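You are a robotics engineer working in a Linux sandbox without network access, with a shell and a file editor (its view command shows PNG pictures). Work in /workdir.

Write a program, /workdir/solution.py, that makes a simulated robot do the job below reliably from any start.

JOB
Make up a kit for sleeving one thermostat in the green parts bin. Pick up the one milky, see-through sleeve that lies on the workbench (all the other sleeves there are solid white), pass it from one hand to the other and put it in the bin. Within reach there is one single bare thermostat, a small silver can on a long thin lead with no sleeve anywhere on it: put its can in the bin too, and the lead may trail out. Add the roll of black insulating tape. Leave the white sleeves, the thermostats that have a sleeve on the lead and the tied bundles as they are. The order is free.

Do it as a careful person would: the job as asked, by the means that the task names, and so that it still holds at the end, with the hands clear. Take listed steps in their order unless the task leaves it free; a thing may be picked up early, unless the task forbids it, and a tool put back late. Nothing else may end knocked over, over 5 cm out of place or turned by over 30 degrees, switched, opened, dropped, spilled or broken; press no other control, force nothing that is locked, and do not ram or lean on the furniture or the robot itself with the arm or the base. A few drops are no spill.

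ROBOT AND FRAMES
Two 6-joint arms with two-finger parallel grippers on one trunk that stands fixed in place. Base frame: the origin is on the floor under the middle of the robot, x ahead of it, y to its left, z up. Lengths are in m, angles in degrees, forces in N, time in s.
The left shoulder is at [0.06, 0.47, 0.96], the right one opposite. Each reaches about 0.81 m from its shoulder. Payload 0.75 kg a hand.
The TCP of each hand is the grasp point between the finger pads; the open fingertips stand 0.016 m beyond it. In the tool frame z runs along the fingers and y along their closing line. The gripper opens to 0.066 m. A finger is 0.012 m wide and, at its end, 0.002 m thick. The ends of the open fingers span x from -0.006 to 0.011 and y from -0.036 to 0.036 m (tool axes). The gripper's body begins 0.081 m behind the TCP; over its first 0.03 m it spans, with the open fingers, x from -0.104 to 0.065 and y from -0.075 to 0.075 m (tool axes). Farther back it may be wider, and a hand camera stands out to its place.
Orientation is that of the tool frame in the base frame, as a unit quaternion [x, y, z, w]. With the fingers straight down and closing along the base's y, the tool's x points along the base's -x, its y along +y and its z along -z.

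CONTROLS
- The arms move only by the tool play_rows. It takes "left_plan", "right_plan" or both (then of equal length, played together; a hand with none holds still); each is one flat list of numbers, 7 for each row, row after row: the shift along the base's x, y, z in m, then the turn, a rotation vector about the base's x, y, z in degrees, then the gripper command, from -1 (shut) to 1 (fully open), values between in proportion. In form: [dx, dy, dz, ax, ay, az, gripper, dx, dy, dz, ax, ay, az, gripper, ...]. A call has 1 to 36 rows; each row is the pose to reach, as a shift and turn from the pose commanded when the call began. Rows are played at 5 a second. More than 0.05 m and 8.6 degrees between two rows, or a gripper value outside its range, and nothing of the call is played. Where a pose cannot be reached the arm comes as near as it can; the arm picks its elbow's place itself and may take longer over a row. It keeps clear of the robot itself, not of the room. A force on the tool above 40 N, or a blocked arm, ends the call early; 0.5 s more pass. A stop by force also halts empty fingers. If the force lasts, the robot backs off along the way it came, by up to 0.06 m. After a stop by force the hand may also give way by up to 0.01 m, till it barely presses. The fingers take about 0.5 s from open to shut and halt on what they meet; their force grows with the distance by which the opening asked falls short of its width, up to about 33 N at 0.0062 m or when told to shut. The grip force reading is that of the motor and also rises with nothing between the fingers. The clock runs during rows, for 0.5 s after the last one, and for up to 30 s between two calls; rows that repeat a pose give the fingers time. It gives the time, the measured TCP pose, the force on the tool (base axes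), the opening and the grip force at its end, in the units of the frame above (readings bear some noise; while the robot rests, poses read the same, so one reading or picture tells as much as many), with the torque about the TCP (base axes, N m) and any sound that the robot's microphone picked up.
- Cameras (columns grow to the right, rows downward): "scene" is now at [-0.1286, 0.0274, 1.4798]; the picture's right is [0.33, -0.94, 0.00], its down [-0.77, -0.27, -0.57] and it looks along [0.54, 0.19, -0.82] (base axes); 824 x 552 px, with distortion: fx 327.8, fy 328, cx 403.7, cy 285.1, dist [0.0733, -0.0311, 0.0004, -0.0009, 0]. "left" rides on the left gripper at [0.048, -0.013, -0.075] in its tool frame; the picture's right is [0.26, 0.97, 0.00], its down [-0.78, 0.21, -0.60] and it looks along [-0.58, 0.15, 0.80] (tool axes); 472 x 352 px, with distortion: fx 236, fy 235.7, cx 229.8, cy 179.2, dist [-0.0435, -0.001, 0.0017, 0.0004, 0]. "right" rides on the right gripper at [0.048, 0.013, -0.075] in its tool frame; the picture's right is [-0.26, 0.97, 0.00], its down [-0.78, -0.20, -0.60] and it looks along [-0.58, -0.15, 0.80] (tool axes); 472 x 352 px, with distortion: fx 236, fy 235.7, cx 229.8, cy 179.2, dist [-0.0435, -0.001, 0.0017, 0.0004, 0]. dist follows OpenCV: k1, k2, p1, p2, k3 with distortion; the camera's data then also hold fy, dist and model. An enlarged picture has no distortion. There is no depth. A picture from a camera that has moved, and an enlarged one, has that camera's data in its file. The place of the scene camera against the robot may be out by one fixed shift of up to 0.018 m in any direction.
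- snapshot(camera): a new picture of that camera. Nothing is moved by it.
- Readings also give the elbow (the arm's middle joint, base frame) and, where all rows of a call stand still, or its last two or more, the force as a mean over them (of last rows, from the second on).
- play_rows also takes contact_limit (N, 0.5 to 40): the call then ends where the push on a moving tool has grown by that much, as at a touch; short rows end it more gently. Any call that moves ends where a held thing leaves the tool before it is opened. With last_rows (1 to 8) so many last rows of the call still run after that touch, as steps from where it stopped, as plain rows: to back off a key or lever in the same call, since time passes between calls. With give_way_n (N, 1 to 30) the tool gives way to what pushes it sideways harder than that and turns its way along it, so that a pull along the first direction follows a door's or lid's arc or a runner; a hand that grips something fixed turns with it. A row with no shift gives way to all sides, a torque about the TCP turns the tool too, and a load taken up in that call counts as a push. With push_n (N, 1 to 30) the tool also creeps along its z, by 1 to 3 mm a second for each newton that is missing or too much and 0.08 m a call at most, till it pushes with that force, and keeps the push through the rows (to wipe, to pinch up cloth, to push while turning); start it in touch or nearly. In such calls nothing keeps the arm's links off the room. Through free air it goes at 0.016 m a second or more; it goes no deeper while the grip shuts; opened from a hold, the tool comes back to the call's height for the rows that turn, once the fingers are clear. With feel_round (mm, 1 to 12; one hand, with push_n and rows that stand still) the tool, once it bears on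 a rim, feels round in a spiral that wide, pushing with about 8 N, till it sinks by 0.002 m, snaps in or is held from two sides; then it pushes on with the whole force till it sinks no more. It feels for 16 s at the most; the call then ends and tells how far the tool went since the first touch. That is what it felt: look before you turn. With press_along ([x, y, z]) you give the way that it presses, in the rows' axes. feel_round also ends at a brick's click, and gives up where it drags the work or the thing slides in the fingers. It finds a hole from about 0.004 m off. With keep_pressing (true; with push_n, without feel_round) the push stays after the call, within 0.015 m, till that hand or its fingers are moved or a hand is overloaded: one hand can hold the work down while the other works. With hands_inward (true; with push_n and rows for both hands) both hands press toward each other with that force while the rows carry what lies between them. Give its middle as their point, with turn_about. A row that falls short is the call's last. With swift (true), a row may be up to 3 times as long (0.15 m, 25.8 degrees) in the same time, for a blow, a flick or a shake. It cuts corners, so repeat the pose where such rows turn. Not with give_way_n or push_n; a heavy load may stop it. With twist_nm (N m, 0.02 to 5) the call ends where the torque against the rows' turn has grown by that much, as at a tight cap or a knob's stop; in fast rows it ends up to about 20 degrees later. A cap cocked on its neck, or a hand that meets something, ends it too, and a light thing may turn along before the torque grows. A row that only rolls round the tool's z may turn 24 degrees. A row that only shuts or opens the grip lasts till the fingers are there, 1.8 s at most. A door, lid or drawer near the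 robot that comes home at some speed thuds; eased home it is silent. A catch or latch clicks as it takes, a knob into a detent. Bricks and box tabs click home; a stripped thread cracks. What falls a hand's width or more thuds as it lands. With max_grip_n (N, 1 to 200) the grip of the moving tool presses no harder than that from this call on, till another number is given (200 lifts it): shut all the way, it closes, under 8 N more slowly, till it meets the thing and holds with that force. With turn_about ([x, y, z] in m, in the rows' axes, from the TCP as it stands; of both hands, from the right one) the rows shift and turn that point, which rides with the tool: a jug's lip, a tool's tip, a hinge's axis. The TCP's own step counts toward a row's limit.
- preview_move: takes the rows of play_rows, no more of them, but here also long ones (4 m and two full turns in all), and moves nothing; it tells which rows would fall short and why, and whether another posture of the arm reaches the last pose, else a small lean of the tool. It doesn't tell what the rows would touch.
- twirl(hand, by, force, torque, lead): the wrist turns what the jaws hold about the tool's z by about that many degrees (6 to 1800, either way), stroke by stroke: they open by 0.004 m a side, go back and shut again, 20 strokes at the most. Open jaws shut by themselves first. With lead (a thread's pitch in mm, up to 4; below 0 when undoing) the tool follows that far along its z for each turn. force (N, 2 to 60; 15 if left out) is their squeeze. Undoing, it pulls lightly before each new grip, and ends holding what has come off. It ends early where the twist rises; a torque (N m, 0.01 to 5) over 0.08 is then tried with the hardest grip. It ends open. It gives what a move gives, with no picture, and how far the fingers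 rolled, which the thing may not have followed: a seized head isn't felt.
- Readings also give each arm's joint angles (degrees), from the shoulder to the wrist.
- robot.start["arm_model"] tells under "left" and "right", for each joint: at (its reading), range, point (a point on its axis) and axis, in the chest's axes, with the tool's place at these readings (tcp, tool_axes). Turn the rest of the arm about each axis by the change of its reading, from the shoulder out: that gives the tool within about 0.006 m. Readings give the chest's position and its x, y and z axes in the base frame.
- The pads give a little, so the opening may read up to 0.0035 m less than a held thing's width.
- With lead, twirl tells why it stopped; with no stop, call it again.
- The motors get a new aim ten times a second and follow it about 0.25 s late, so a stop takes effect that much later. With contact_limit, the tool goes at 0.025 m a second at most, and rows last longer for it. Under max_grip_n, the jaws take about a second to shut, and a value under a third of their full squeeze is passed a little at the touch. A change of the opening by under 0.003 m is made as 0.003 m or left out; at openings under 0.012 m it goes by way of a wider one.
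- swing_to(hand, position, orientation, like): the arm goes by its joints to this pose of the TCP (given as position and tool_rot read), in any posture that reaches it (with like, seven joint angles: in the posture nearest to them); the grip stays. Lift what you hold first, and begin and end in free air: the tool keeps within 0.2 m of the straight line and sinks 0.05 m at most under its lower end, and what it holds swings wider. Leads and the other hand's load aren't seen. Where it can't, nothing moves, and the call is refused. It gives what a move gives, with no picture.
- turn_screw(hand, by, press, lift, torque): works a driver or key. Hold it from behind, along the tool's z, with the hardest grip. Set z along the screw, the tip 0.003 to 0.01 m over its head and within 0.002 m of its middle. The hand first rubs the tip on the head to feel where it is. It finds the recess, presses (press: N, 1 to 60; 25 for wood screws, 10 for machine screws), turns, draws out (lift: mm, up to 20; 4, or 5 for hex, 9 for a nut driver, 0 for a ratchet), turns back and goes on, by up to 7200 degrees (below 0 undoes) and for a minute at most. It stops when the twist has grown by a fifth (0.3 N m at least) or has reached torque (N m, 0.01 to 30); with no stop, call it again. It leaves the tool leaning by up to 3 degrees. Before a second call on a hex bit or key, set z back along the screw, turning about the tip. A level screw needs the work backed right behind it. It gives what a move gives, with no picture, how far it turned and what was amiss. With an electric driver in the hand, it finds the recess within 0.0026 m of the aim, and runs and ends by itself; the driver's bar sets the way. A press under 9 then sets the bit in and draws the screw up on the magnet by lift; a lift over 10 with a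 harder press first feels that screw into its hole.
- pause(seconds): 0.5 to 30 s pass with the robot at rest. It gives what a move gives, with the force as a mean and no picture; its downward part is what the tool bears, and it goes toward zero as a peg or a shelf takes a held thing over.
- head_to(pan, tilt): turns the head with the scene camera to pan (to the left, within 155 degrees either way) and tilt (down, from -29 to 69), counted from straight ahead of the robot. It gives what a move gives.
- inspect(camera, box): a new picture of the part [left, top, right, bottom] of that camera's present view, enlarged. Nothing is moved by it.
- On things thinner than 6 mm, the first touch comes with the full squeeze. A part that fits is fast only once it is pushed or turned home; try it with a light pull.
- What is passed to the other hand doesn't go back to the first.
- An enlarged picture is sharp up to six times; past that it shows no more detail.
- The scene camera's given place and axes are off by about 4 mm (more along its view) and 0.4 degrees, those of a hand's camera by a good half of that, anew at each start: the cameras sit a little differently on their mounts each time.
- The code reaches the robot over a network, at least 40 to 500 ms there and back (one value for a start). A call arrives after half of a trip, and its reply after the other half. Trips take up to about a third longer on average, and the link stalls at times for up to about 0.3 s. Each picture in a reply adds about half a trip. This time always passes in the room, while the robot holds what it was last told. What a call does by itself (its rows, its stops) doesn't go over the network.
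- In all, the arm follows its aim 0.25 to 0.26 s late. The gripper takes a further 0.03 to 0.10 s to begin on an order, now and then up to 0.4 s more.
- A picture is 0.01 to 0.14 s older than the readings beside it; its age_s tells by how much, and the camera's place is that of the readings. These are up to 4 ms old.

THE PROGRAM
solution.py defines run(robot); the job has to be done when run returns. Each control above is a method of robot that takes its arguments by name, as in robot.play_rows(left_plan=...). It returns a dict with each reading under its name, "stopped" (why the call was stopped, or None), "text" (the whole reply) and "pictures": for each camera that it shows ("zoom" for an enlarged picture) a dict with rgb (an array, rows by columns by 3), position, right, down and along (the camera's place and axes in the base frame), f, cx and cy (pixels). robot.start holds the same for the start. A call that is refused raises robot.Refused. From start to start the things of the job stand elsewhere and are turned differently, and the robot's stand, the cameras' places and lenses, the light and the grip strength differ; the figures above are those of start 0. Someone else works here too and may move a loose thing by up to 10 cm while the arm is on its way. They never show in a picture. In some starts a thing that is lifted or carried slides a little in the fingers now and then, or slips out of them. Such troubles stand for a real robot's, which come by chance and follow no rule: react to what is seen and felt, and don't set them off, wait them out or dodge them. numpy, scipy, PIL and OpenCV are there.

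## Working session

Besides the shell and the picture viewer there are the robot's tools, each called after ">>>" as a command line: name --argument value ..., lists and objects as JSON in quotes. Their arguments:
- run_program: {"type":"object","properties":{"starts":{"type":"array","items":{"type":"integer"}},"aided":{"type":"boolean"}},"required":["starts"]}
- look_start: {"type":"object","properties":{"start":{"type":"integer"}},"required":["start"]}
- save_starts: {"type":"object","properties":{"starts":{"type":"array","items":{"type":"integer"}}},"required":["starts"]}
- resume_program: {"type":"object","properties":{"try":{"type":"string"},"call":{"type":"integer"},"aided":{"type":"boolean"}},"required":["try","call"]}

Start 0 reads:
clock: 0.0
left_position: [0.3093, 0.1731, 1.0911]
left_tool_rot: [0.001, 1.0, 0.005, -0.003]
left_ft_force: [-0.3, -0.2, 0.0]
left_torque: [0.0, -0.02, -0.04]
left_opening: 0.066
left_grip_force: 0.0
left_joint angles: [50.0, 6.4, 0.0, 76.0, 0.0, 98.3, 49.9]
left_elbow: [0.12, 0.3992, 1.2512]
right_position: [0.2796, -0.075, 1.0908]
right_tool_rot: [-0.001, 1.0, -0.004, -0.004]
right_ft_force: [0.4, -0.1, -0.4]
right_torque: [-0.01, 0.01, 0.01]
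right_opening: 0.066
right_grip_force: 0.1
right_joint angles: [60.9, 21.0, 0.0, 55.1, 0.2, 104.6, 60.8]
right_elbow: [0.1391, -0.3269, 1.219]
chest position: [-0.0, 0.0001, 0.9601]
chest axes: [[1.0, -0.0002, 0.0], [0.0002, 1.0, 0.0], [0.0, 0.0, 1.0]]
head pan, tilt: [19.2, 55.1]
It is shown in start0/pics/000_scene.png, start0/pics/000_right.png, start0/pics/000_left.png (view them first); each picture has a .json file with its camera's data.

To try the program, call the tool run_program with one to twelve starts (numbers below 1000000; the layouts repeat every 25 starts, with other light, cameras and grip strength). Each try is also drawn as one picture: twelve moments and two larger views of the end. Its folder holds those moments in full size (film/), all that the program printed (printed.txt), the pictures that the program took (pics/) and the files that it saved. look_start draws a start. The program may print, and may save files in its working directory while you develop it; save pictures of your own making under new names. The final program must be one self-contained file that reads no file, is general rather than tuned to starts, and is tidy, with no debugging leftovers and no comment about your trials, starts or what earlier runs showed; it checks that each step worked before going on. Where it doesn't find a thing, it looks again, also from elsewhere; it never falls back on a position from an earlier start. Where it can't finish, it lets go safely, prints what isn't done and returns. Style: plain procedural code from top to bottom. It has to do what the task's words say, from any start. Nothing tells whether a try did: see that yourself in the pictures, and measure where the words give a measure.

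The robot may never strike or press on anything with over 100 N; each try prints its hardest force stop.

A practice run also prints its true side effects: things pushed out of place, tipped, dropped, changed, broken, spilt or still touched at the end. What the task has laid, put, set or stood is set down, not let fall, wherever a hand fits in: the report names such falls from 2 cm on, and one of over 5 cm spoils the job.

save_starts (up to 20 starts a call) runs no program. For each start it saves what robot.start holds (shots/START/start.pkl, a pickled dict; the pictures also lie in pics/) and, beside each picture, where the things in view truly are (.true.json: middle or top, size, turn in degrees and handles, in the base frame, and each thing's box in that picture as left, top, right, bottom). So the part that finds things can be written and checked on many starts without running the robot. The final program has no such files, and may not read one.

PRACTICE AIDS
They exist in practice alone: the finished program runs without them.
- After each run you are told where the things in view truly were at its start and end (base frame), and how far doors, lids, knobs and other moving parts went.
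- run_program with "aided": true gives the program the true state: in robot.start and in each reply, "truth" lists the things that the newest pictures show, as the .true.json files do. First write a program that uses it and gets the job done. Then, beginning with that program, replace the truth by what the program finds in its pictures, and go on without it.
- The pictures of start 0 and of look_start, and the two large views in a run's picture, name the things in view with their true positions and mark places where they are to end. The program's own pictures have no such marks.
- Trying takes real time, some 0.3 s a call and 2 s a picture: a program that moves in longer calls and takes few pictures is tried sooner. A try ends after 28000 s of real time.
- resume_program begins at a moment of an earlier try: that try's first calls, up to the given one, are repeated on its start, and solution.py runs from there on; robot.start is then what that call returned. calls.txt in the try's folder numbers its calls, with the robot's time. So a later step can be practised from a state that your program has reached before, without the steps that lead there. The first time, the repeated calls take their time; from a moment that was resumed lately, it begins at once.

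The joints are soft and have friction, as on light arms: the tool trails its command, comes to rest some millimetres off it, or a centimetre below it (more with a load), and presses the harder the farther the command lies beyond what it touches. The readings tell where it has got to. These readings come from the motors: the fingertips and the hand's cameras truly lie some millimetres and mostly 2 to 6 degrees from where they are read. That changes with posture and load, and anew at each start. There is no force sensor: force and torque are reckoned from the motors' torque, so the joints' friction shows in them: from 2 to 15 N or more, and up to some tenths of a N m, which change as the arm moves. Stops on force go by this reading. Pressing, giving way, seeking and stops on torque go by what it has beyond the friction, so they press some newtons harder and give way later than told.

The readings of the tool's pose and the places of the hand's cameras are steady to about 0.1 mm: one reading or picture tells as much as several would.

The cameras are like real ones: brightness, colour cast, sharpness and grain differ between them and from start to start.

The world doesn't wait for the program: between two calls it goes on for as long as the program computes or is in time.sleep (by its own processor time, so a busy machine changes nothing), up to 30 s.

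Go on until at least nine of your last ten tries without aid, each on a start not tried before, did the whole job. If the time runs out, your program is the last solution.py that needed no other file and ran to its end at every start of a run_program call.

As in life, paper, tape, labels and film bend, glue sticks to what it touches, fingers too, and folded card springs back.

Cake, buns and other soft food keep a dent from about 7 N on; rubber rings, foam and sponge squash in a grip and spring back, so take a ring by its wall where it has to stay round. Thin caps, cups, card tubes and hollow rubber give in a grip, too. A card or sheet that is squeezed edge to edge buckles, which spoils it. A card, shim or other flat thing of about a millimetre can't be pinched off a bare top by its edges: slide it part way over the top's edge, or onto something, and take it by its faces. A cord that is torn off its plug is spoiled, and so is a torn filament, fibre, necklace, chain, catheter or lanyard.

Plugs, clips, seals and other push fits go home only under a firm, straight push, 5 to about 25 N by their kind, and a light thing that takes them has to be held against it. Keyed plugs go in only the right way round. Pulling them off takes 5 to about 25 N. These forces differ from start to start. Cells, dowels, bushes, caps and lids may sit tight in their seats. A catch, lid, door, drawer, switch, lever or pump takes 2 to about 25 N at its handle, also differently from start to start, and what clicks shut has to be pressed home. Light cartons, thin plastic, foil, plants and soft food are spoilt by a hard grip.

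```bash
cd /workdir; ls -laR . | head -50; nproc; free -g; python3 -c "import cv2, numpy, scipy; print(cv2.__version__, numpy.__version__, scipy.__version__)"; pip list 2>/dev/null
```

```text
.:
total 16
drwxr-xr-x  4 agent agent 4096 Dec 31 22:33 .
drwxr-xr-x 22 root  root  4096 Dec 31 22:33 ..
drwxr-xr-x  2 agent agent 4096 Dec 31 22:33 pics
drwxr-xr-x  3 agent agent 4096 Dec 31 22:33 start0

./pics:
total 8
drwxr-xr-x 2 agent agent 4096 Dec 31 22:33 .
drwxr-xr-x 4 agent agent 4096 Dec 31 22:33 ..

./start0:
total 12
drwxr-xr-x 3 agent agent 4096 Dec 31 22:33 .
drwxr-xr-x 4 agent agent 4096 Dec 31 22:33 ..
drwxr-xr-x 2 agent agent 4096 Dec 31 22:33 pics

./start0/pics:
total 1128
drwxr-xr-x 2 agent agent   4096 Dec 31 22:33 .
drwxr-xr-x 3 agent agent   4096 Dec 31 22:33 ..
-rw-r--r-- 1 agent agent    276 Jan  1  1970 000_left.json
-rw-r--r-- 1 agent agent 225222 Jan  1  1970 000_left.png
-rw-r--r-- 1 agent agent    279 Jan  1  1970 000_right.json
-rw-r--r-- 1 agent agent 241515 Jan  1  1970 000_right.png
-rw-r--r-- 1 agent agent    276 Jan  1  1970 000_scene.json
-rw-r--r-- 1 agent agent 664214 Jan  1  1970 000_scene.png
2
               total        used        free      shared  buff/cache   available
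Mem:               3           0           3           0           0           3
Swap:              0           0           0
4.12.0 2.3.5 1.16.1
```

View /workdir/start0/pics/000_scene.png

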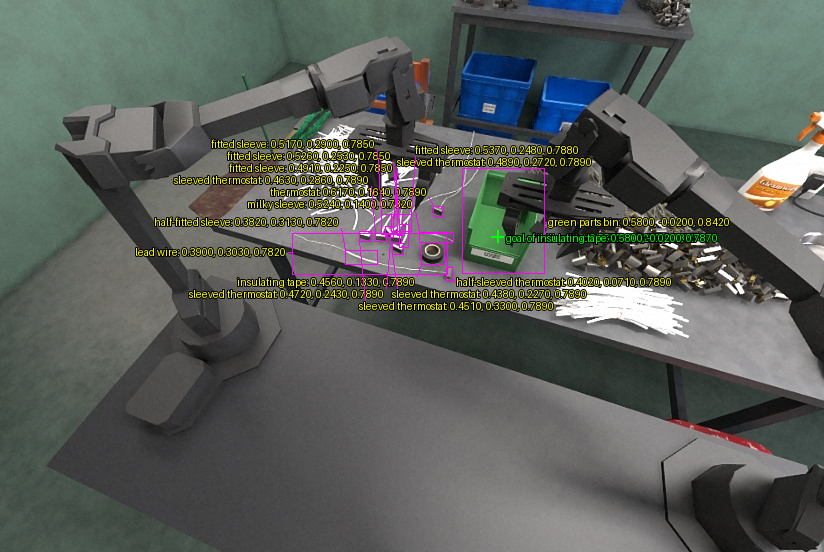

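View /workdir/start0/pics/000_right.png

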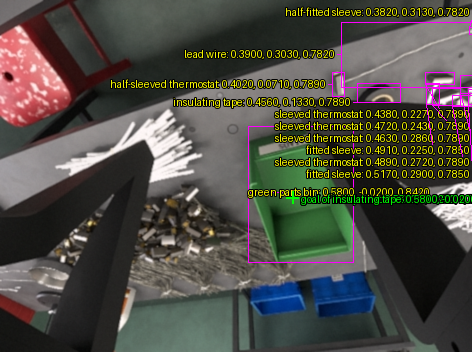

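View /workdir/start0/pics/000_left.png

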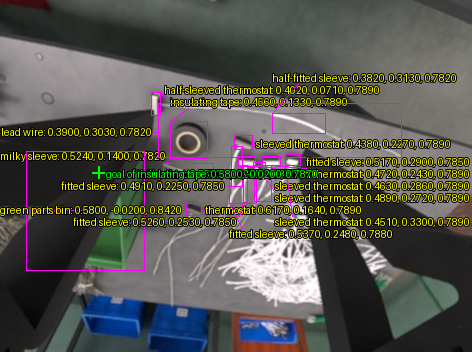

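>>> save_starts --starts '[0,1,2,3,4,5,6,7,8,9,10,11,12]'

```text
shots/0: start.pkl, pics/000_scene.true.json, pics/000_right.true.json, pics/000_left.true.json
shots/1: start.pkl, pics/000_scene.true.json, pics/000_right.true.json, pics/000_left.true.json
shots/2: start.pkl, pics/000_scene.true.json, pics/000_right.true.json, pics/000_left.true.json
shots/3: start.pkl, pics/000_scene.true.json, pics/000_right.true.json, pics/000_left.true.json
shots/4: start.pkl, pics/000_scene.true.json, pics/000_right.true.json, pics/000_left.true.json
shots/5: start.pkl, pics/000_scene.true.json, pics/000_right.true.json, pics/000_left.true.json
shots/6: start.pkl, pics/000_scene.true.json, pics/000_right.true.json, pics/000_left.true.json
shots/7: start.pkl, pics/000_scene.true.json, pics/000_right.true.json, pics/000_left.true.json
shots/8: start.pkl, pics/000_scene.true.json, pics/000_right.true.json, pics/000_left.true.json
shots/9: start.pkl, pics/000_scene.true.json, pics/000_right.true.json, pics/000_left.true.json
shots/10: start.pkl, pics/000_scene.true.json, pics/000_right.true.json, pics/000_left.true.json
shots/11: start.pkl, pics/000_scene.true.json, pics/000_right.true.json, pics/000_left.true.json
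shots/12: start.pkl, pics/000_scene.true.json, pics/000_right.true.json, pics/000_left.true.json
```

```bash
cd /workdir; cat start0/pics/*.json; ls -R shots | head -40
```

```text
{"position": [0.2623, 0.1594, 1.1662], "right": [-0.2541, 0.9671, 0.0128], "down": [0.7805, 0.1972, 0.5932], "along": [0.5713, 0.1607, -0.8049], "f": 236.0, "cx": 229.8, "cy": 179.2, "fy": 235.7, "dist": [-0.0435, -0.001, 0.0017, 0.0004, 0], "model": "radial", "age_s": 0.047}{"position": [0.2307, -0.0614, 1.1664], "right": [0.2551, 0.9669, -0.0105], "down": [0.7807, -0.1996, 0.5921], "along": [0.5704, -0.1593, -0.8057], "f": 236.0, "cx": 229.8, "cy": 179.2, "fy": 235.7, "dist": [-0.0435, -0.001, 0.0017, 0.0004, 0], "model": "radial", "age_s": 0.052}{"position": [-0.1286, 0.0274, 1.4798], "right": [0.3289, -0.9444, 0.0], "down": [-0.7744, -0.2697, -0.5723], "along": [0.5405, 0.1882, -0.82], "f": 327.8, "cx": 403.7, "cy": 285.1, "fy": 328.0, "dist": [0.0733, -0.0311, 0.0004, -0.0009, 0], "model": "radial", "age_s": 0.033}shots:
0
1
10
11
12
2
3
4
5
6
7
8
9

shots/0:
pics
start.pkl

shots/0/pics:
000_left.json
000_left.png
000_left.true.json
000_right.json
000_right.png
000_right.true.json
000_scene.json
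000_scene.png
000_scene.true.json

shots/1:
pics
start.pkl

shots/1/pics:
000_left.json
000_left.png
000_left.true.json
000_right.json
000_right.png
```

>>> save_starts --starts '[13,14,15,16,17,18,19,20,21,22,23,24]'

```text
shots/13: start.pkl, pics/000_scene.true.json, pics/000_right.true.json, pics/000_left.true.json
shots/14: start.pkl, pics/000_scene.true.json, pics/000_right.true.json, pics/000_left.true.json
shots/15: start.pkl, pics/000_scene.true.json, pics/000_right.true.json, pics/000_left.true.json
shots/16: start.pkl, pics/000_scene.true.json, pics/000_right.true.json, pics/000_left.true.json
shots/17: start.pkl, pics/000_scene.true.json, pics/000_right.true.json, pics/000_left.true.json
shots/18: start.pkl, pics/000_scene.true.json, pics/000_right.true.json, pics/000_left.true.json
shots/19: start.pkl, pics/000_scene.true.json, pics/000_right.true.json, pics/000_left.true.json
shots/20: start.pkl, pics/000_scene.true.json, pics/000_right.true.json, pics/000_left.true.json
shots/21: start.pkl, pics/000_scene.true.json, pics/000_right.true.json, pics/000_left.true.json
shots/22: start.pkl, pics/000_scene.true.json, pics/000_right.true.json, pics/000_left.true.json
shots/23: start.pkl, pics/000_scene.true.json, pics/000_right.true.json, pics/000_left.true.json
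shots/24: start.pkl, pics/000_scene.true.json, pics/000_right.true.json, pics/000_left.true.json
```

```bash
cd /workdir; cat shots/0/pics/000_scene.true.json; echo; python3 -c "
import pickle
d=pickle.load(open('shots/0/start.pkl','rb'))
for k,v in d.items():
    if k=='pictures':
        for c,p in v.items(): print(c,{a:(b if a!='rgb' else b.shape) for a,b in p.items()})
    else: print(k,':',v)
"
```

```text
{"time_s": 0.0, "things": [{"name": "milky sleeve", "centre": [0.524, 0.14, 0.782], "size": [0.099, 0.011, 0.005], "yaw": -90.0, "tilt": 0, "foot_top_z": [0.78, 0.785], "box": [419, 232, 453, 242]}, {"name": "green parts bin", "centre": [0.58, -0.02, 0.842], "size": [0.15, 0.235, 0.125], "yaw": -90.0, "tilt": 0, "foot_top_z": [0.78, 0.905], "handles": [[0.465, -0.02, 0.845]], "box": [462, 168, 544, 273]}, {"name": "thermostat", "centre": [0.617, 0.164, 0.789], "size": [0.03, 0.009, 0.018], "yaw": -104.0, "tilt": 0, "foot_top_z": [0.78, 0.798], "box": [433, 206, 443, 216]}, {"name": "insulating tape", "centre": [0.456, 0.133, 0.789], "size": [0.062, 0.062, 0.019], "yaw": -114.0, "tilt": 0, "foot_top_z": [0.78, 0.799], "box": [421, 242, 444, 264]}, {"name": "half-sleeved thermostat", "centre": [0.402, 0.071, 0.789], "size": [0.03, 0.009, 0.018], "yaw": 4.0, "tilt": 0, "foot_top_z": [0.78, 0.798], "box": [446, 267, 452, 281]}, {"name": "sleeved thermostat", "centre": [0.438, 0.227, 0.789], "size": [0.03, 0.009, 0.018], "yaw": -102.0, "tilt": 0, "foot_top_z": [0.78, 0.798], "box": [392, 243, 403, 254]}, {"name": "lead wire", "centre": [0.39, 0.303, 0.782], "corners": [[0.402, 0.075, 0.789], [0.4, 0.531, 0.781], [0.4, 0.531, 0.781], [0.402, 0.075, 0.789]], "top_z": 0.789, "box": [292, 233, 447, 274]}, {"name": "half-fitted sleeve", "centre": [0.382, 0.313, 0.782], "size":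 [0.1, 0.008, 0.005], "yaw": 84.0, "tilt": 0, "foot_top_z": [0.78, 0.785], "box": [345, 250, 377, 264]}, {"name": "sleeved thermostat", "centre": [0.472, 0.243, 0.789], "size": [0.03, 0.009, 0.018], "yaw": -82.0, "tilt": 0, "foot_top_z": [0.78, 0.798], "box": [390, 234, 401, 243]}, {"name": "sleeved thermostat", "centre": [0.463, 0.286, 0.789], "size": [0.03, 0.009, 0.018], "yaw": -76.0, "tilt": 0, "foot_top_z": [0.78, 0.798], "box": [375, 233, 386, 241]}, {"name": "fitted sleeve", "centre": [0.491, 0.225, 0.785], "size": [0.099, 0.012, 0.005], "yaw": 5.0, "tilt": 163, "foot_top_z": [0.778, 0.792], "box": [399, 224, 408, 247]}, {"name": "sleeved thermostat", "centre": [0.489, 0.272, 0.789], "size": [0.03, 0.009, 0.018], "yaw": -130.0, "tilt": 0, "foot_top_z": [0.78, 0.798], "box": [385, 226, 393, 237]}, {"name": "sleeved thermostat", "centre": [0.451, 0.33, 0.789], "size": [0.03, 0.009, 0.018], "yaw": -90.0, "tilt": 0, "foot_top_z": [0.78, 0.798], "box": [359, 231, 371, 241]}, {"name": "fitted sleeve", "centre": [0.526, 0.253, 0.785], "size": [0.1, 0.007, 0.005], "yaw": 12.0, "tilt": 134, "foot_top_z": [0.778, 0.792], "box": [397, 214, 402, 235]}, {"name": "fitted sleeve", "centre": [0.537, 0.248, 0.788], "size": [0.098, 0.014, 0.005], "yaw": -20.0, "tilt": 170, "foot_top_z": [0.782, 0.794], "box": [391, 214, 411, 231]}, {"name": "fitted sleeve", "centre": [0.517, 0.29, 0.785], "size": [0.1, 0.009, 0.005], "yaw": 0.0, "tilt": 31, "foot_top_z": [0.778, 0.792], "box": [381, 214, 393, 234]}]}
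stopped : None
text : clock: 0.0
left_position: [0.3093, 0.1731, 1.0911]
left_tool_rot: [0.001, 1.0, 0.005, -0.003]
left_ft_force: [-0.3, -0.2, 0.0]
left_torque: [0.0, -0.02, -0.04]
left_opening: 0.066
left_grip_force: 0.0
left_joint angles: [50.0, 6.4, 0.0, 76.0, 0.0, 98.3, 49.9]
left_elbow: [0.12, 0.3992, 1.2512]
right_position: [0.2796, -0.075, 1.0908]
right_tool_rot: [-0.001, 1.0, -0.004, -0.004]
right_ft_force: [0.4, -0.1, -0.4]
right_torque: [-0.01, 0.01, 0.01]
right_opening: 0.066
right_grip_force: 0.1
right_joint angles: [60.9, 21.0, 0.0, 55.1, 0.2, 104.6, 60.8]
right_elbow: [0.1391, -0.3269, 1.219]
chest position: [-0.0, 0.0001, 0.9601]
chest axes: [[1.0, -0.0002, 0.0], [0.0002, 1.0, 0.0], [0.0, 0.0, 1.0]]
head pan, tilt: [19.2, 55.1]
clock : 0.0
left_position : [0.3093, 0.1731, 1.0911]
left_tool_rot : [0.001, 1.0, 0.005, -0.003]
left_ft_force : [-0.3, -0.2, 0.0]
left_torque : [0.0, -0.02, -0.04]
left_opening : 0.066
left_grip_force : 0.0
left_joint angles : [50.0, 6.4, 0.0, 76.0, 0.0, 98.3, 49.9]
left_elbow : [0.12, 0.3992, 1.2512]
right_position : [0.2796, -0.075, 1.0908]
right_tool_rot : [-0.001, 1.0, -0.004, -0.004]
right_ft_force : [0.4, -0.1, -0.4]
right_torque : [-0.01, 0.01, 0.01]
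right_opening : 0.066
right_grip_force : 0.1
right_joint angles : [60.9, 21.0, 0.0, 55.1, 0.2, 104.6, 60.8]
right_elbow : [0.1391, -0.3269, 1.219]
chest position : [-0.0, 0.0001, 0.9601]
chest axes : [[1.0, -0.0002, 0.0], [0.0002, 1.0, 0.0], [0.0, 0.0, 1.0]]
head pan, tilt : [19.2, 55.1]
scene {'position': array([-0.1286,  0.0274,  1.4798]), 'right': array([ 0.3289, -0.9444,  0.    ]), 'down': array([-0.7744, -0.2697, -0.5723]), 'along': array([ 0.5405,  0.1882, -0.82  ]), 'f': 327.8, 'cx': 403.7, 'cy': 285.1, 'fy': 328.0, 'dist': array([ 0.0733, -0.0311,  0.0004, -0.0009,  0.    ]), 'model': 'radial', 'age_s': 0.033, 'rgb': (552, 824, 3)}
right {'position': array([ 0.2307, -0.0614,  1.1664]), 'right': array([ 0.2551,  0.9669, -0.0105]), 'down': array([ 0.7807, -0.1996,  0.5921]), 'along': array([ 0.5704, -0.1593, -0.8057]), 'f': 236.0, 'cx': 229.8, 'cy': 179.2, 'fy': 235.7, 'dist': array([-0.0435, -0.001 ,  0.0017,  0.0004,  0.    ]), 'model': 'radial', 'age_s': 0.052, 'rgb': (352, 472, 3)}
left {'position': array([0.2623, 0.1594, 1.1662]), 'right': array([-0.2541,  0.9671,  0.0128]), 'down': array([0.7805, 0.1972, 0.5932]), 'along': array([ 0.5713,  0.1607, -0.8049]), 'f': 236.0, 'cx': 229.8, 'cy': 179.2, 'fy': 235.7, 'dist': array([-0.0435, -0.001 ,  0.0017,  0.0004,  0.    ]), 'model': 'radial', 'age_s': 0.047, 'rgb': (352, 472, 3)}
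arm_model : {'left': {'at': [49.99, 6.42, 0.0, 76.03, -0.02, 98.29, 49.89], 'range': [[-175.0, 175.0], [-104.0, 70.0], [0.0, 0.0], [2.0, 178.0], [-175.0, 175.0], [-105.0, 126.0], [-175.0, 175.0]], 'point': [[0.06, 0.47, -0.048], [0.06, 0.47, 0.0], [0.06, 0.47, 0.0], [0.1196, 0.399, 0.2915], [0.2471, 0.2471, 0.3177], [0.3108, 0.1712, 0.3309], [0.31, 0.1722, 0.2261]], 'axis': [[0.0, 0.0, -1.0], [0.766, 0.6429, 0.0], [0.0, 0.0, 0.0], [0.766, 0.6429, 0.0], [-0.6373, 0.7593, -0.1314], [0.7659, 0.6429, 0.0004], [0.008, -0.0102, 0.9999]], 'slides': [False, False, False, False, False, False, False], 'tcp': [0.3093, 0.1732, 0.1311], 'tool_axes': [[-1.0, 0.0008, 0.0073], [0.0009, 0.9999, 0.0102], [-0.0072, 0.0102, -0.9999]]}, 'right': {'at': [60.86, 21.02, 0.0, 55.14, 0.18, 104.57, 60.75], 'range': [[-175.0, 175.0], [-104.0, 70.0], [0.0, 0.0], [2.0, 178.0], [-175.0, 175.0], [-105.0, 126.0], [-175.0, 175.0]], 'point': [[0.06, -0.47, -0.0481], [0.06, -0.47, 0.0], [0.06, -0.47, 0.0], [0.1395, -0.3275, 0.2587], [0.234, -0.1578, 0.3065], [0.2813, -0.073, 0.3304], [0.2804, -0.074, 0.2257]], 'axis': [[0.0, 0.0, 1.0], [-0.8735, 0.4869, 0.0], [0.0, 0.0, 0.0], [-0.8735, 0.4869, 0.0], [0.4728, 0.8481, 0.2392], [-0.8738, 0.4862, 0.0031], [-0.0089, -0.0096, -0.9999]], 'slides': [False, False, False, False, False, False, False], 'tcp': [0.2796, -0.0749, 0.1307], 'tool_axes': [[-1.0, -0.0019, 0.0081], [-0.002, 1.0, -0.0096], [-0.0081, -0.0096, -0.9999]]}}
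```

View /workdir/shots/0/pics/000_scene.png

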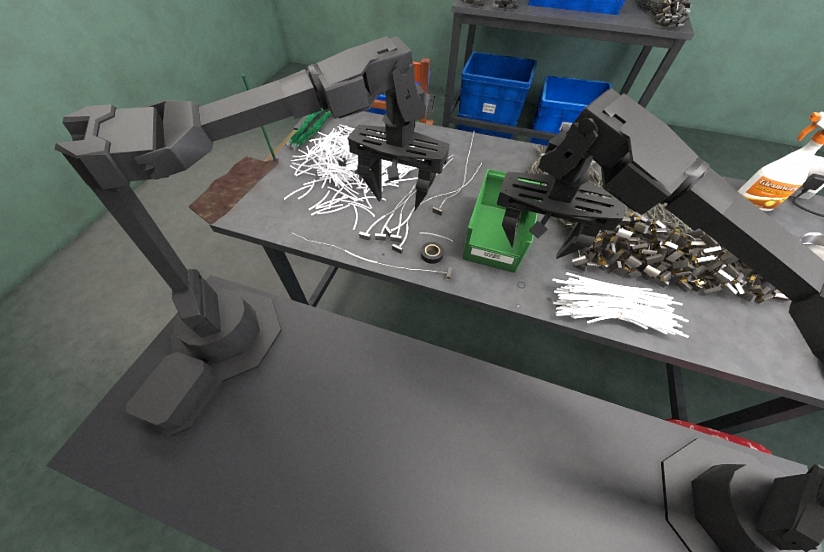

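```bash
cd /workdir; python3 -c "
import json,pickle
for s in range(25):
    T={}
    for c in ['scene','left','right']:
        for t in json.load(open(f'shots/{s}/pics/000_{c}.true.json'))['things']:
            T[(t['name'],tuple(t['centre']))]=t
    d=pickle.load(open(f'shots/{s}/start.pkl','rb'))
    print('==',s,d['left_position'],d['right_position'],d['head pan, tilt'],d['pictures']['scene']['position'],d['pictures']['scene']['f'],d['pictures']['left']['f'])
    for k,t in sorted(T.items()):
        if t['name'] in ('milky sleeve','green parts bin','thermostat','insulating tape','half-sleeved thermostat'):
            print('   ',t['name'],t['centre'],t.get('size'),t.get('yaw'),t.get('tilt'),t.get('foot_top_z'))
    print('    ',sorted(set(k[0] for k in T)), sum(k[0]=='sleeved thermostat' for k in T))
"
```

```text
== 0 [0.3093, 0.1731, 1.0911] [0.2796, -0.075, 1.0908] [19.2, 55.1] [-0.1286  0.0274  1.4798] 327.8 236.0
    green parts bin [0.58, -0.02, 0.842] [0.15, 0.235, 0.125] -90.0 0 [0.78, 0.905]
    half-sleeved thermostat [0.402, 0.071, 0.789] [0.03, 0.009, 0.018] 4.0 0 [0.78, 0.798]
    insulating tape [0.456, 0.133, 0.789] [0.062, 0.062, 0.019] -114.0 0 [0.78, 0.799]
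    milky sleeve [0.524, 0.14, 0.782] [0.099, 0.011, 0.005] -90.0 0 [0.78, 0.785]
    thermostat [0.617, 0.164, 0.789] [0.03, 0.009, 0.018] -104.0 0 [0.78, 0.798]
     ['fitted sleeve', 'green parts bin', 'half-fitted sleeve', 'half-sleeved thermostat', 'insulating tape', 'lead wire', 'milky sleeve', 'sleeved thermostat', 'thermostat'] 5
== 1 [0.2971, 0.1937, 1.0914] [0.286, -0.0494, 1.09] [18.7, 48.9] [-0.1211  0.0291  1.4892] 340.3 236.0
    green parts bin [0.58, -0.02, 0.842] [0.15, 0.235, 0.125] -90.0 0 [0.78, 0.905]
    half-sleeved thermostat [0.402, 0.071, 0.789] [0.03, 0.009, 0.018] 4.0 0 [0.78, 0.798]
    insulating tape [0.45, 0.138, 0.789] [0.062, 0.062, 0.019] 66.0 0 [0.78, 0.799]
    milky sleeve [0.524, 0.14, 0.782] [0.099, 0.011, 0.005] -90.0 0 [0.78, 0.785]
    thermostat [0.617, 0.164, 0.789] [0.03, 0.009, 0.018] -104.0 0 [0.78, 0.798]
     ['fitted sleeve', 'green parts bin', 'half-fitted sleeve', 'half-sleeved thermostat', 'insulating tape', 'lead wire', 'milky sleeve', 'sleeved thermostat', 'thermostat'] 5
== 2 [0.2976, 0.1924, 1.1171] [0.2881, -0.0341, 1.0896] [3.4, 42.8] [-0.1101  0.0057  1.4991] 345.7 236.0
    green parts bin [0.58, 0.03, 0.842] [0.15, 0.235, 0.125] -90.0 0 [0.78, 0.905]
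    half-sleeved thermostat [0.402, 0.121, 0.789] [0.03, 0.009, 0.018] 4.0 0 [0.78, 0.798]
    insulating tape [0.442, 0.198, 0.789] [0.062, 0.062, 0.019] 175.0 0 [0.78, 0.799]
    milky sleeve [0.524, 0.19, 0.782] [0.099, 0.011, 0.005] -90.0 0 [0.78, 0.785]
    thermostat [0.617, 0.214, 0.789] [0.03, 0.009, 0.018] -104.0 0 [0.78, 0.798]
     ['fitted sleeve', 'green parts bin', 'half-fitted sleeve', 'half-sleeved thermostat', 'insulating tape', 'lead wire', 'milky sleeve', 'sleeved thermostat', 'thermostat', 'wide sleeve bundle'] 5
== 3 [0.3485, 0.2312, 1.0915] [0.2856, -0.0514, 1.0905] [-12.0, 53.2] [-0.1234 -0.0178  1.4825] 394.3 236.0
    green parts bin [0.63, -0.02, 0.842] [0.15, 0.235, 0.125] -90.0 0 [0.78, 0.905]
    half-sleeved thermostat [0.452, 0.071, 0.789] [0.03, 0.009, 0.018] 4.0 0 [0.78, 0.798]
    insulating tape [0.516, 0.137, 0.789] [0.062, 0.062, 0.019] -163.0 0 [0.78, 0.799]
    milky sleeve [0.574, 0.14, 0.782] [0.099, 0.011, 0.005] -90.0 0 [0.78, 0.785]
    thermostat [0.667, 0.164, 0.789] [0.03, 0.009, 0.018] -104.0 0 [0.78, 0.798]
     ['fitted sleeve', 'green parts bin', 'half-fitted sleeve', 'half-sleeved thermostat', 'insulating tape', 'lead wire', 'milky sleeve', 'sleeved thermostat', 'thermostat'] 5
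== 4 [0.3055, 0.1797, 1.1359] [0.2848, -0.0545, 1.0904] [11.3, 39.9] [-0.1091  0.0195  1.504 ] 348.7 236.0
    green parts bin [0.58, -0.02, 0.842] [0.15, 0.235, 0.125] -90.0 0 [0.78, 0.905]
    half-sleeved thermostat [0.402, 0.071, 0.789] [0.03, 0.009, 0.018] 4.0 0 [0.78, 0.798]
    insulating tape [0.458, 0.139, 0.789] [0.062, 0.062, 0.019] -5.0 0 [0.78, 0.799]
    milky sleeve [0.524, 0.14, 0.782] [0.099, 0.011, 0.005] -90.0 0 [0.78, 0.785]
    thermostat [0.617, 0.164, 0.789] [0.03, 0.009, 0.018] -104.0 0 [0.78, 0.798]
     ['fitted sleeve', 'green parts bin', 'half-fitted sleeve', 'half-sleeved thermostat', 'insulating tape', 'lead wire', 'milky sleeve', 'sleeved thermostat', 'thermostat', 'wide sleeve bundle'] 5
== 5 [0.3339, 0.2521, 1.0919] [0.2837, -0.0612, 1.0906] [-6.7, 49.2] [-0.1173 -0.0105  1.4886] 393.4 236.0
    green parts bin [0.63, -0.02, 0.842] [0.15, 0.235, 0.125] -90.0 0 [0.78, 0.905]
    half-sleeved thermostat [0.452, 0.071, 0.789] [0.03, 0.009, 0.018] 4.0 0 [0.78, 0.798]
    insulating tape [0.497, 0.131, 0.789] [0.062, 0.062, 0.019] 24.0 0 [0.78, 0.799]
    milky sleeve [0.574, 0.14, 0.782] [0.099, 0.011, 0.005] -90.0 0 [0.78, 0.785]
    thermostat [0.667, 0.164, 0.789] [0.03, 0.009, 0.018] -104.0 0 [0.78, 0.798]
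     ['fitted sleeve', 'green parts bin', 'half-fitted sleeve', 'half-sleeved thermostat', 'insulating tape', 'lead wire', 'milky sleeve', 'sleeved thermostat', 'thermostat'] 5
== 6 [0.2626, 0.1247, 1.0916] [0.2747, -0.0934, 1.0912] [0.1, 46.0] [-1.1320e-01  2.0000e-04  1.4937e+00] 353.7 236.0
    green parts bin [0.58, -0.07, 0.842] [0.15, 0.235, 0.125] -90.0 0 [0.78, 0.905]
    half-sleeved thermostat [0.402, 0.021, 0.789] [0.03, 0.009, 0.018] 4.0 0 [0.78, 0.798]
    insulating tape [0.463, 0.079, 0.789] [0.062, 0.062, 0.019] -5.0 0 [0.78, 0.799]
    milky sleeve [0.524, 0.09, 0.782] [0.099, 0.011, 0.005] -90.0 0 [0.78, 0.785]
    thermostat [0.617, 0.114, 0.789] [0.03, 0.009, 0.018] -104.0 0 [0.78, 0.798]
     ['fitted sleeve', 'green parts bin', 'half-fitted sleeve', 'half-sleeved thermostat', 'insulating tape', 'lead wire', 'milky sleeve', 'sleeved thermostat', 'thermostat'] 5
== 7 [0.3116, 0.2799, 1.1489] [0.2897, -0.0221, 1.091] [-8.1, 51.3] [-0.12   -0.0124  1.4854] 343.4 236.0
    green parts bin [0.58, 0.03, 0.842] [0.15, 0.235, 0.125] -90.0 0 [0.78, 0.905]
    half-sleeved thermostat [0.402, 0.121, 0.789] [0.03, 0.009, 0.018] 4.0 0 [0.78, 0.798]
    insulating tape [0.462, 0.189, 0.789] [0.062, 0.062, 0.019] 153.0 0 [0.78, 0.799]
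    milky sleeve [0.524, 0.19, 0.782] [0.099, 0.011, 0.005] -90.0 0 [0.78, 0.785]
    thermostat [0.617, 0.214, 0.789] [0.03, 0.009, 0.018] -104.0 0 [0.78, 0.798]
     ['fitted sleeve', 'green parts bin', 'half-fitted sleeve', 'half-sleeved thermostat', 'insulating tape', 'lead wire', 'milky sleeve', 'sleeved thermostat', 'thermostat', 'wide sleeve bundle'] 5
== 8 [0.2881, 0.2071, 1.1224] [0.2872, -0.0408, 1.0899] [3.0, 55.3] [-0.1243  0.0043  1.4795] 336.4 236.0
    green parts bin [0.58, -0.02, 0.842] [0.15, 0.235, 0.125] -90.0 0 [0.78, 0.905]
    half-sleeved thermostat [0.402, 0.071, 0.789] [0.03, 0.009, 0.018] 4.0 0 [0.78, 0.798]
    insulating tape [0.448, 0.141, 0.789] [0.062, 0.062, 0.019] 40.0 0 [0.78, 0.799]
    milky sleeve [0.524, 0.14, 0.782] [0.099, 0.011, 0.005] -90.0 0 [0.78, 0.785]
    thermostat [0.617, 0.164, 0.789] [0.03, 0.009, 0.018] -104.0 0 [0.78, 0.798]
     ['fitted sleeve', 'green parts bin', 'half-fitted sleeve', 'half-sleeved thermostat', 'insulating tape', 'lead wire', 'milky sleeve', 'sleeved thermostat', 'thermostat'] 5
== 9 [0.3081, 0.1757, 1.1187] [0.2768, -0.0855, 1.0902] [-0.9, 54.2] [-1.2280e-01 -1.2000e-03  1.4811e+00] 388.9 236.0
    green parts bin [0.58, -0.02, 0.842] [0.15, 0.235, 0.125] -90.0 0 [0.78, 0.905]
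    half-sleeved thermostat [0.402, 0.071, 0.789] [0.03, 0.009, 0.018] 4.0 0 [0.78, 0.798]
    insulating tape [0.462, 0.143, 0.789] [0.062, 0.062, 0.019] 11.0 0 [0.78, 0.799]
    milky sleeve [0.524, 0.14, 0.782] [0.099, 0.011, 0.005] -90.0 0 [0.78, 0.785]
    thermostat [0.617, 0.164, 0.789] [0.03, 0.009, 0.018] -104.0 0 [0.78, 0.798]
     ['fitted sleeve', 'green parts bin', 'half-fitted sleeve', 'half-sleeved thermostat', 'insulating tape', 'lead wire', 'milky sleeve', 'sleeved thermostat', 'thermostat', 'wide sleeve bundle'] 5
== 10 [0.3407, 0.2994, 1.092] [0.2868, -0.0452, 1.0903] [21.3, 50.1] [-0.1238  0.0324  1.4872] 428.4 236.0
    green parts bin [0.58, 0.03, 0.842] [0.15, 0.235, 0.125] -90.0 0 [0.78, 0.905]
    half-sleeved thermostat [0.402, 0.121, 0.789] [0.03, 0.009, 0.018] 4.0 0 [0.78, 0.798]
    insulating tape [0.446, 0.199, 0.789] [0.062, 0.062, 0.019] -77.0 0 [0.78, 0.799]
    milky sleeve [0.514, 0.189, 0.782] [0.099, 0.011, 0.005] -82.0 0 [0.78, 0.785]
    thermostat [0.617, 0.214, 0.789] [0.03, 0.009, 0.018] -104.0 0 [0.78, 0.798]
     ['fitted sleeve', 'green parts bin', 'half-fitted sleeve', 'half-sleeved thermostat', 'insulating tape', 'lead wire', 'milky sleeve', 'sleeved thermostat', 'thermostat'] 5
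== 11 [0.2687, 0.1099, 1.0914] [0.3131, -0.1663, 1.0917] [-22.7, 47.8] [-0.1223 -0.0355  1.4908] 353.8 236.0
    green parts bin [0.58, -0.12, 0.842] [0.15, 0.235, 0.125] -90.0 0 [0.78, 0.905]
    half-sleeved thermostat [0.402, -0.029, 0.789] [0.03, 0.009, 0.018] 4.0 0 [0.78, 0.798]
    insulating tape [0.466, 0.048, 0.789] [0.062, 0.062, 0.019] -96.0 0 [0.78, 0.799]
    milky sleeve [0.524, 0.04, 0.782] [0.099, 0.011, 0.005] -90.0 0 [0.78, 0.785]
    thermostat [0.617, 0.064, 0.789] [0.03, 0.009, 0.018] -104.0 0 [0.78, 0.798]
     ['fitted sleeve', 'green parts bin', 'half-fitted sleeve', 'half-sleeved thermostat', 'insulating tape', 'lead wire', 'milky sleeve', 'sleeved thermostat', 'thermostat', 'wide sleeve bundle'] 5
== 12 [0.3081, 0.1753, 1.0918] [0.28, -0.0755, 1.0901] [-0.7, 49.9] [-1.1750e-01 -1.0000e-03  1.4876e+00] 347.4 236.0
    green parts bin [0.58, -0.02, 0.842] [0.15, 0.235, 0.125] -90.0 0 [0.78, 0.905]
    half-sleeved thermostat [0.402, 0.071, 0.789] [0.03, 0.009, 0.018] 4.0 0 [0.78, 0.798]
    insulating tape [0.451, 0.138, 0.789] [0.062, 0.062, 0.019] -171.0 0 [0.78, 0.799]
    milky sleeve [0.524, 0.14, 0.782] [0.099, 0.011, 0.005] -90.0 0 [0.78, 0.785]
    thermostat [0.617, 0.164, 0.789] [0.03, 0.009, 0.018] -104.0 0 [0.78, 0.798]
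     ['fitted sleeve', 'green parts bin', 'half-fitted sleeve', 'half-sleeved thermostat', 'insulating tape', 'lead wire', 'milky sleeve', 'sleeved thermostat', 'thermostat'] 5
== 13 [0.3097, 0.1729, 1.0911] [0.2744, -0.0941, 1.1276] [10.7, 48.1] [-0.117   0.017   1.4904] 410.6 236.0
    green parts bin [0.58, -0.02, 0.842] [0.15, 0.235, 0.125] -90.0 0 [0.78, 0.905]
    half-sleeved thermostat [0.402, 0.071, 0.789] [0.03, 0.009, 0.018] 4.0 0 [0.78, 0.798]
    insulating tape [0.463, 0.134, 0.789] [0.062, 0.062, 0.019] 67.0 0 [0.78, 0.799]
    milky sleeve [0.524, 0.14, 0.782] [0.099, 0.011, 0.005] -90.0 0 [0.78, 0.785]
    thermostat [0.617, 0.164, 0.789] [0.03, 0.009, 0.018] -104.0 0 [0.78, 0.798]
     ['fitted sleeve', 'green parts bin', 'half-fitted sleeve', 'half-sleeved thermostat', 'insulating tape', 'lead wire', 'milky sleeve', 'sleeved thermostat', 'thermostat'] 5
== 14 [0.2657, 0.1165, 1.1205] [0.278, -0.083, 1.0909] [7.9, 44.1] [-0.112   0.0132  1.4969] 327.8 236.0
    green parts bin [0.58, -0.07, 0.842] [0.15, 0.235, 0.125] -90.0 0 [0.78, 0.905]
    half-sleeved thermostat [0.402, 0.021, 0.789] [0.03, 0.009, 0.018] 4.0 0 [0.78, 0.798]
    insulating tape [0.467, 0.084, 0.789] [0.062, 0.062, 0.019] -108.0 0 [0.78, 0.799]
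    milky sleeve [0.524, 0.09, 0.782] [0.099, 0.011, 0.005] -90.0 0 [0.78, 0.785]
    thermostat [0.617, 0.114, 0.789] [0.03, 0.009, 0.018] -104.0 0 [0.78, 0.798]
     ['fitted sleeve', 'green parts bin', 'half-fitted sleeve', 'half-sleeved thermostat', 'insulating tape', 'lead wire', 'milky sleeve', 'sleeved thermostat', 'thermostat', 'wide sleeve bundle'] 5
== 15 [0.3069, 0.1783, 1.0909] [0.2855, -0.0495, 1.0895] [-11.9, 48.2] [-0.1175 -0.0189  1.4903] 357.2 236.0
    green parts bin [0.58, -0.02, 0.842] [0.15, 0.235, 0.125] -90.0 0 [0.78, 0.905]
    half-sleeved thermostat [0.402, 0.071, 0.789] [0.03, 0.009, 0.018] 4.0 0 [0.78, 0.798]
    insulating tape [0.447, 0.123, 0.789] [0.062, 0.062, 0.019] 95.0 0 [0.78, 0.799]
    milky sleeve [0.524, 0.14, 0.782] [0.099, 0.011, 0.005] -90.0 0 [0.78, 0.785]
    thermostat [0.617, 0.164, 0.789] [0.03, 0.009, 0.018] -104.0 0 [0.78, 0.798]
     ['fitted sleeve', 'green parts bin', 'half-fitted sleeve', 'half-sleeved thermostat', 'insulating tape', 'lead wire', 'milky sleeve', 'sleeved thermostat', 'thermostat'] 5
== 16 [0.2631, 0.1225, 1.113] [0.2798, -0.0774, 1.0913] [5.3, 45.8] [-0.1134  0.0088  1.4941] 380.4 236.0
    green parts bin [0.58, -0.07, 0.842] [0.15, 0.235, 0.125] -90.0 0 [0.78, 0.905]
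    half-sleeved thermostat [0.402, 0.021, 0.789] [0.03, 0.009, 0.018] 4.0 0 [0.78, 0.798]
    insulating tape [0.455, 0.081, 0.789] [0.062, 0.062, 0.019] -11.0 0 [0.78, 0.799]
    milky sleeve [0.524, 0.09, 0.782] [0.099, 0.011, 0.005] -90.0 0 [0.78, 0.785]
    thermostat [0.617, 0.114, 0.789] [0.03, 0.009, 0.018] -104.0 0 [0.78, 0.798]
     ['fitted sleeve', 'green parts bin', 'half-fitted sleeve', 'half-sleeved thermostat', 'insulating tape', 'lead wire', 'milky sleeve', 'sleeved thermostat', 'thermostat'] 5
== 17 [0.3066, 0.1779, 1.0918] [0.2754, -0.0908, 1.09] [-6.9, 50.4] [-0.1188 -0.0107  1.4867] 352.5 236.0
    green parts bin [0.63, -0.02, 0.842] [0.15, 0.235, 0.125] -90.0 0 [0.78, 0.905]
    half-sleeved thermostat [0.452, 0.071, 0.789] [0.03, 0.009, 0.018] 4.0 0 [0.78, 0.798]
    insulating tape [0.51, 0.133, 0.789] [0.062, 0.062, 0.019] 140.0 0 [0.78, 0.799]
    milky sleeve [0.574, 0.14, 0.782] [0.099, 0.011, 0.005] -90.0 0 [0.78, 0.785]
    thermostat [0.667, 0.164, 0.789] [0.03, 0.009, 0.018] -104.0 0 [0.78, 0.798]
     ['fitted sleeve', 'green parts bin', 'half-fitted sleeve', 'half-sleeved thermostat', 'insulating tape', 'lead wire', 'milky sleeve', 'sleeved thermostat', 'thermostat'] 5
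== 18 [0.3049, 0.1812, 1.0915] [0.2844, -0.0579, 1.09] [-14.3, 45.3] [-0.1153 -0.0234  1.495 ] 427.7 236.0
    green parts bin [0.58, -0.02, 0.842] [0.15, 0.235, 0.125] -90.0 0 [0.78, 0.905]
    half-sleeved thermostat [0.402, 0.071, 0.789] [0.03, 0.009, 0.018] 4.0 0 [0.78, 0.798]
    insulating tape [0.464, 0.134, 0.789] [0.062, 0.062, 0.019] -80.0 0 [0.78, 0.799]
    milky sleeve [0.524, 0.14, 0.782] [0.099, 0.011, 0.005] -90.0 0 [0.78, 0.785]
    thermostat [0.617, 0.164, 0.789] [0.03, 0.009, 0.018] -104.0 0 [0.78, 0.798]
     ['fitted sleeve', 'green parts bin', 'half-fitted sleeve', 'half-sleeved thermostat', 'insulating tape', 'lead wire', 'milky sleeve', 'sleeved thermostat', 'thermostat'] 5
== 19 [0.2971, 0.1937, 1.0916] [0.2838, -0.0633, 1.0913] [24.0, 48.3] [-0.1234  0.0371  1.4901] 343.1 236.0
    green parts bin [0.58, -0.02, 0.842] [0.15, 0.235, 0.125] -90.0 0 [0.78, 0.905]
    half-sleeved thermostat [0.402, 0.071, 0.789] [0.03, 0.009, 0.018] 4.0 0 [0.78, 0.798]
    insulating tape [0.457, 0.128, 0.789] [0.062, 0.062, 0.019] 172.0 0 [0.78, 0.799]
    milky sleeve [0.524, 0.14, 0.782] [0.099, 0.011, 0.005] -90.0 0 [0.78, 0.785]
    thermostat [0.617, 0.164, 0.789] [0.03, 0.009, 0.018] -104.0 0 [0.78, 0.798]
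     ['fitted sleeve', 'green parts bin', 'half-fitted sleeve', 'half-sleeved thermostat', 'insulating tape', 'lead wire', 'milky sleeve', 'sleeved thermostat', 'thermostat'] 5
== 20 [0.3041, 0.1826, 1.0917] [0.2682, -0.1113, 1.0914] [14.8, 46.5] [-0.1167  0.0238  1.493 ] 403.7 236.0
    green parts bin [0.58, -0.07, 0.842] [0.15, 0.235, 0.125] -90.0 0 [0.78, 0.905]
    half-sleeved thermostat [0.402, 0.021, 0.789] [0.03, 0.009, 0.018] 4.0 0 [0.78, 0.798]
    insulating tape [0.44, 0.102, 0.789] [0.062, 0.062, 0.019] 86.0 0 [0.78, 0.799]
    milky sleeve [0.524, 0.09, 0.782] [0.099, 0.011, 0.005] -90.0 0 [0.78, 0.785]
    thermostat [0.617, 0.114, 0.789] [0.03, 0.009, 0.018] -104.0 0 [0.78, 0.798]
     ['fitted sleeve', 'green parts bin', 'half-fitted sleeve', 'half-sleeved thermostat', 'insulating tape', 'lead wire', 'milky sleeve', 'sleeved thermostat', 'thermostat'] 5
== 21 [0.2846, 0.2118, 1.156] [0.2828, -0.0656, 1.0909] [2.7, 47.1] [-0.1145  0.0043  1.492 ] 346.9 236.0
    green parts bin [0.58, -0.02, 0.842] [0.15, 0.235, 0.125] -90.0 0 [0.78, 0.905]
    half-sleeved thermostat [0.402, 0.071, 0.789] [0.03, 0.009, 0.018] 4.0 0 [0.78, 0.798]
    insulating tape [0.463, 0.146, 0.789] [0.062, 0.062, 0.019] -18.0 0 [0.78, 0.799]
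    milky sleeve [0.524, 0.14, 0.782] [0.099, 0.011, 0.005] -90.0 0 [0.78, 0.785]
    thermostat [0.617, 0.164, 0.789] [0.03, 0.009, 0.018] -104.0 0 [0.78, 0.798]
     ['fitted sleeve', 'green parts bin', 'half-fitted sleeve', 'half-sleeved thermostat', 'insulating tape', 'lead wire', 'milky sleeve', 'sleeved thermostat', 'thermostat', 'wide sleeve bundle'] 5
== 22 [0.2577, 0.1336, 1.1311] [0.2834, -0.0627, 1.0904] [-6.5, 44.7] [-0.1123 -0.0108  1.496 ] 381.5 236.0
    green parts bin [0.58, -0.02, 0.842] [0.15, 0.235, 0.125] -90.0 0 [0.78, 0.905]
    half-sleeved thermostat [0.402, 0.071, 0.789] [0.03, 0.009, 0.018] 4.0 0 [0.78, 0.798]
    insulating tape [0.46, 0.142, 0.789] [0.062, 0.062, 0.019] 15.0 0 [0.78, 0.799]
    milky sleeve [0.524, 0.14, 0.782] [0.099, 0.011, 0.005] -90.0 0 [0.78, 0.785]
    thermostat [0.617, 0.164, 0.789] [0.03, 0.009, 0.018] -104.0 0 [0.78, 0.798]
     ['fitted sleeve', 'green parts bin', 'half-fitted sleeve', 'half-sleeved thermostat', 'insulating tape', 'lead wire', 'milky sleeve', 'sleeved thermostat', 'thermostat', 'wide sleeve bundle'] 5
== 23 [0.298, 0.192, 1.092] [0.2814, -0.0717, 1.1149] [20.1, 43.0] [-0.116   0.0333  1.4987] 356.8 236.0
    green parts bin [0.58, -0.02, 0.842] [0.15, 0.235, 0.125] -90.0 0 [0.78, 0.905]
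    half-sleeved thermostat [0.402, 0.071, 0.789] [0.03, 0.009, 0.018] 4.0 0 [0.78, 0.798]
    insulating tape [0.459, 0.151, 0.789] [0.062, 0.062, 0.019] 8.0 0 [0.78, 0.799]
    milky sleeve [0.524, 0.14, 0.782] [0.099, 0.011, 0.005] -90.0 0 [0.78, 0.785]
    thermostat [0.617, 0.164, 0.789] [0.03, 0.009, 0.018] -104.0 0 [0.78, 0.798]
     ['fitted sleeve', 'green parts bin', 'half-fitted sleeve', 'half-sleeved thermostat', 'insulating tape', 'lead wire', 'milky sleeve', 'sleeved thermostat', 'thermostat'] 5
== 24 [0.2986, 0.192, 1.0921] [0.2814, -0.0708, 1.0909] [-12.7, 42.8] [-0.1122 -0.0213  1.4992] 369.1 236.0
    green parts bin [0.58, -0.02, 0.842] [0.15, 0.235, 0.125] -90.0 0 [0.78, 0.905]
    half-sleeved thermostat [0.402, 0.071, 0.789] [0.03, 0.009, 0.018] 4.0 0 [0.78, 0.798]
    insulating tape [0.469, 0.134, 0.789] [0.062, 0.062, 0.019] -99.0 0 [0.78, 0.799]
    milky sleeve [0.524, 0.14, 0.782] [0.099, 0.011, 0.005] -90.0 0 [0.78, 0.785]
    thermostat [0.617, 0.164, 0.789] [0.03, 0.009, 0.018] -104.0 0 [0.78, 0.798]
     ['fitted sleeve', 'green parts bin', 'half-fitted sleeve', 'half-sleeved thermostat', 'insulating tape', 'lead wire', 'milky sleeve', 'sleeved thermostat', 'thermostat'] 5
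```

```bash
cd /workdir; mkdir -p view; python3 -c "
import cv2,numpy as np
for g in range(5):
    ims=[]
    for s in range(g*6,min(25,g*6+6)):
        im=cv2.imread(f'shots/{s}/pics/000_scene.png')[80:380,200:700]
        im=cv2.resize(im,None,fx=1.6,fy=1.6,interpolation=cv2.INTER_CUBIC)
        cv2.putText(im,str(s),(10,30),0,1,(0,255,255),2)
        ims.append(im)
    while len(ims)<6: ims.append(ims[0]*0)
    cv2.imwrite(f'view/g{g}.png',np.vstack([np.hstack(ims[i*2:i*2+2]) for i in range(3)]))
"
```

```text
(no output)
```

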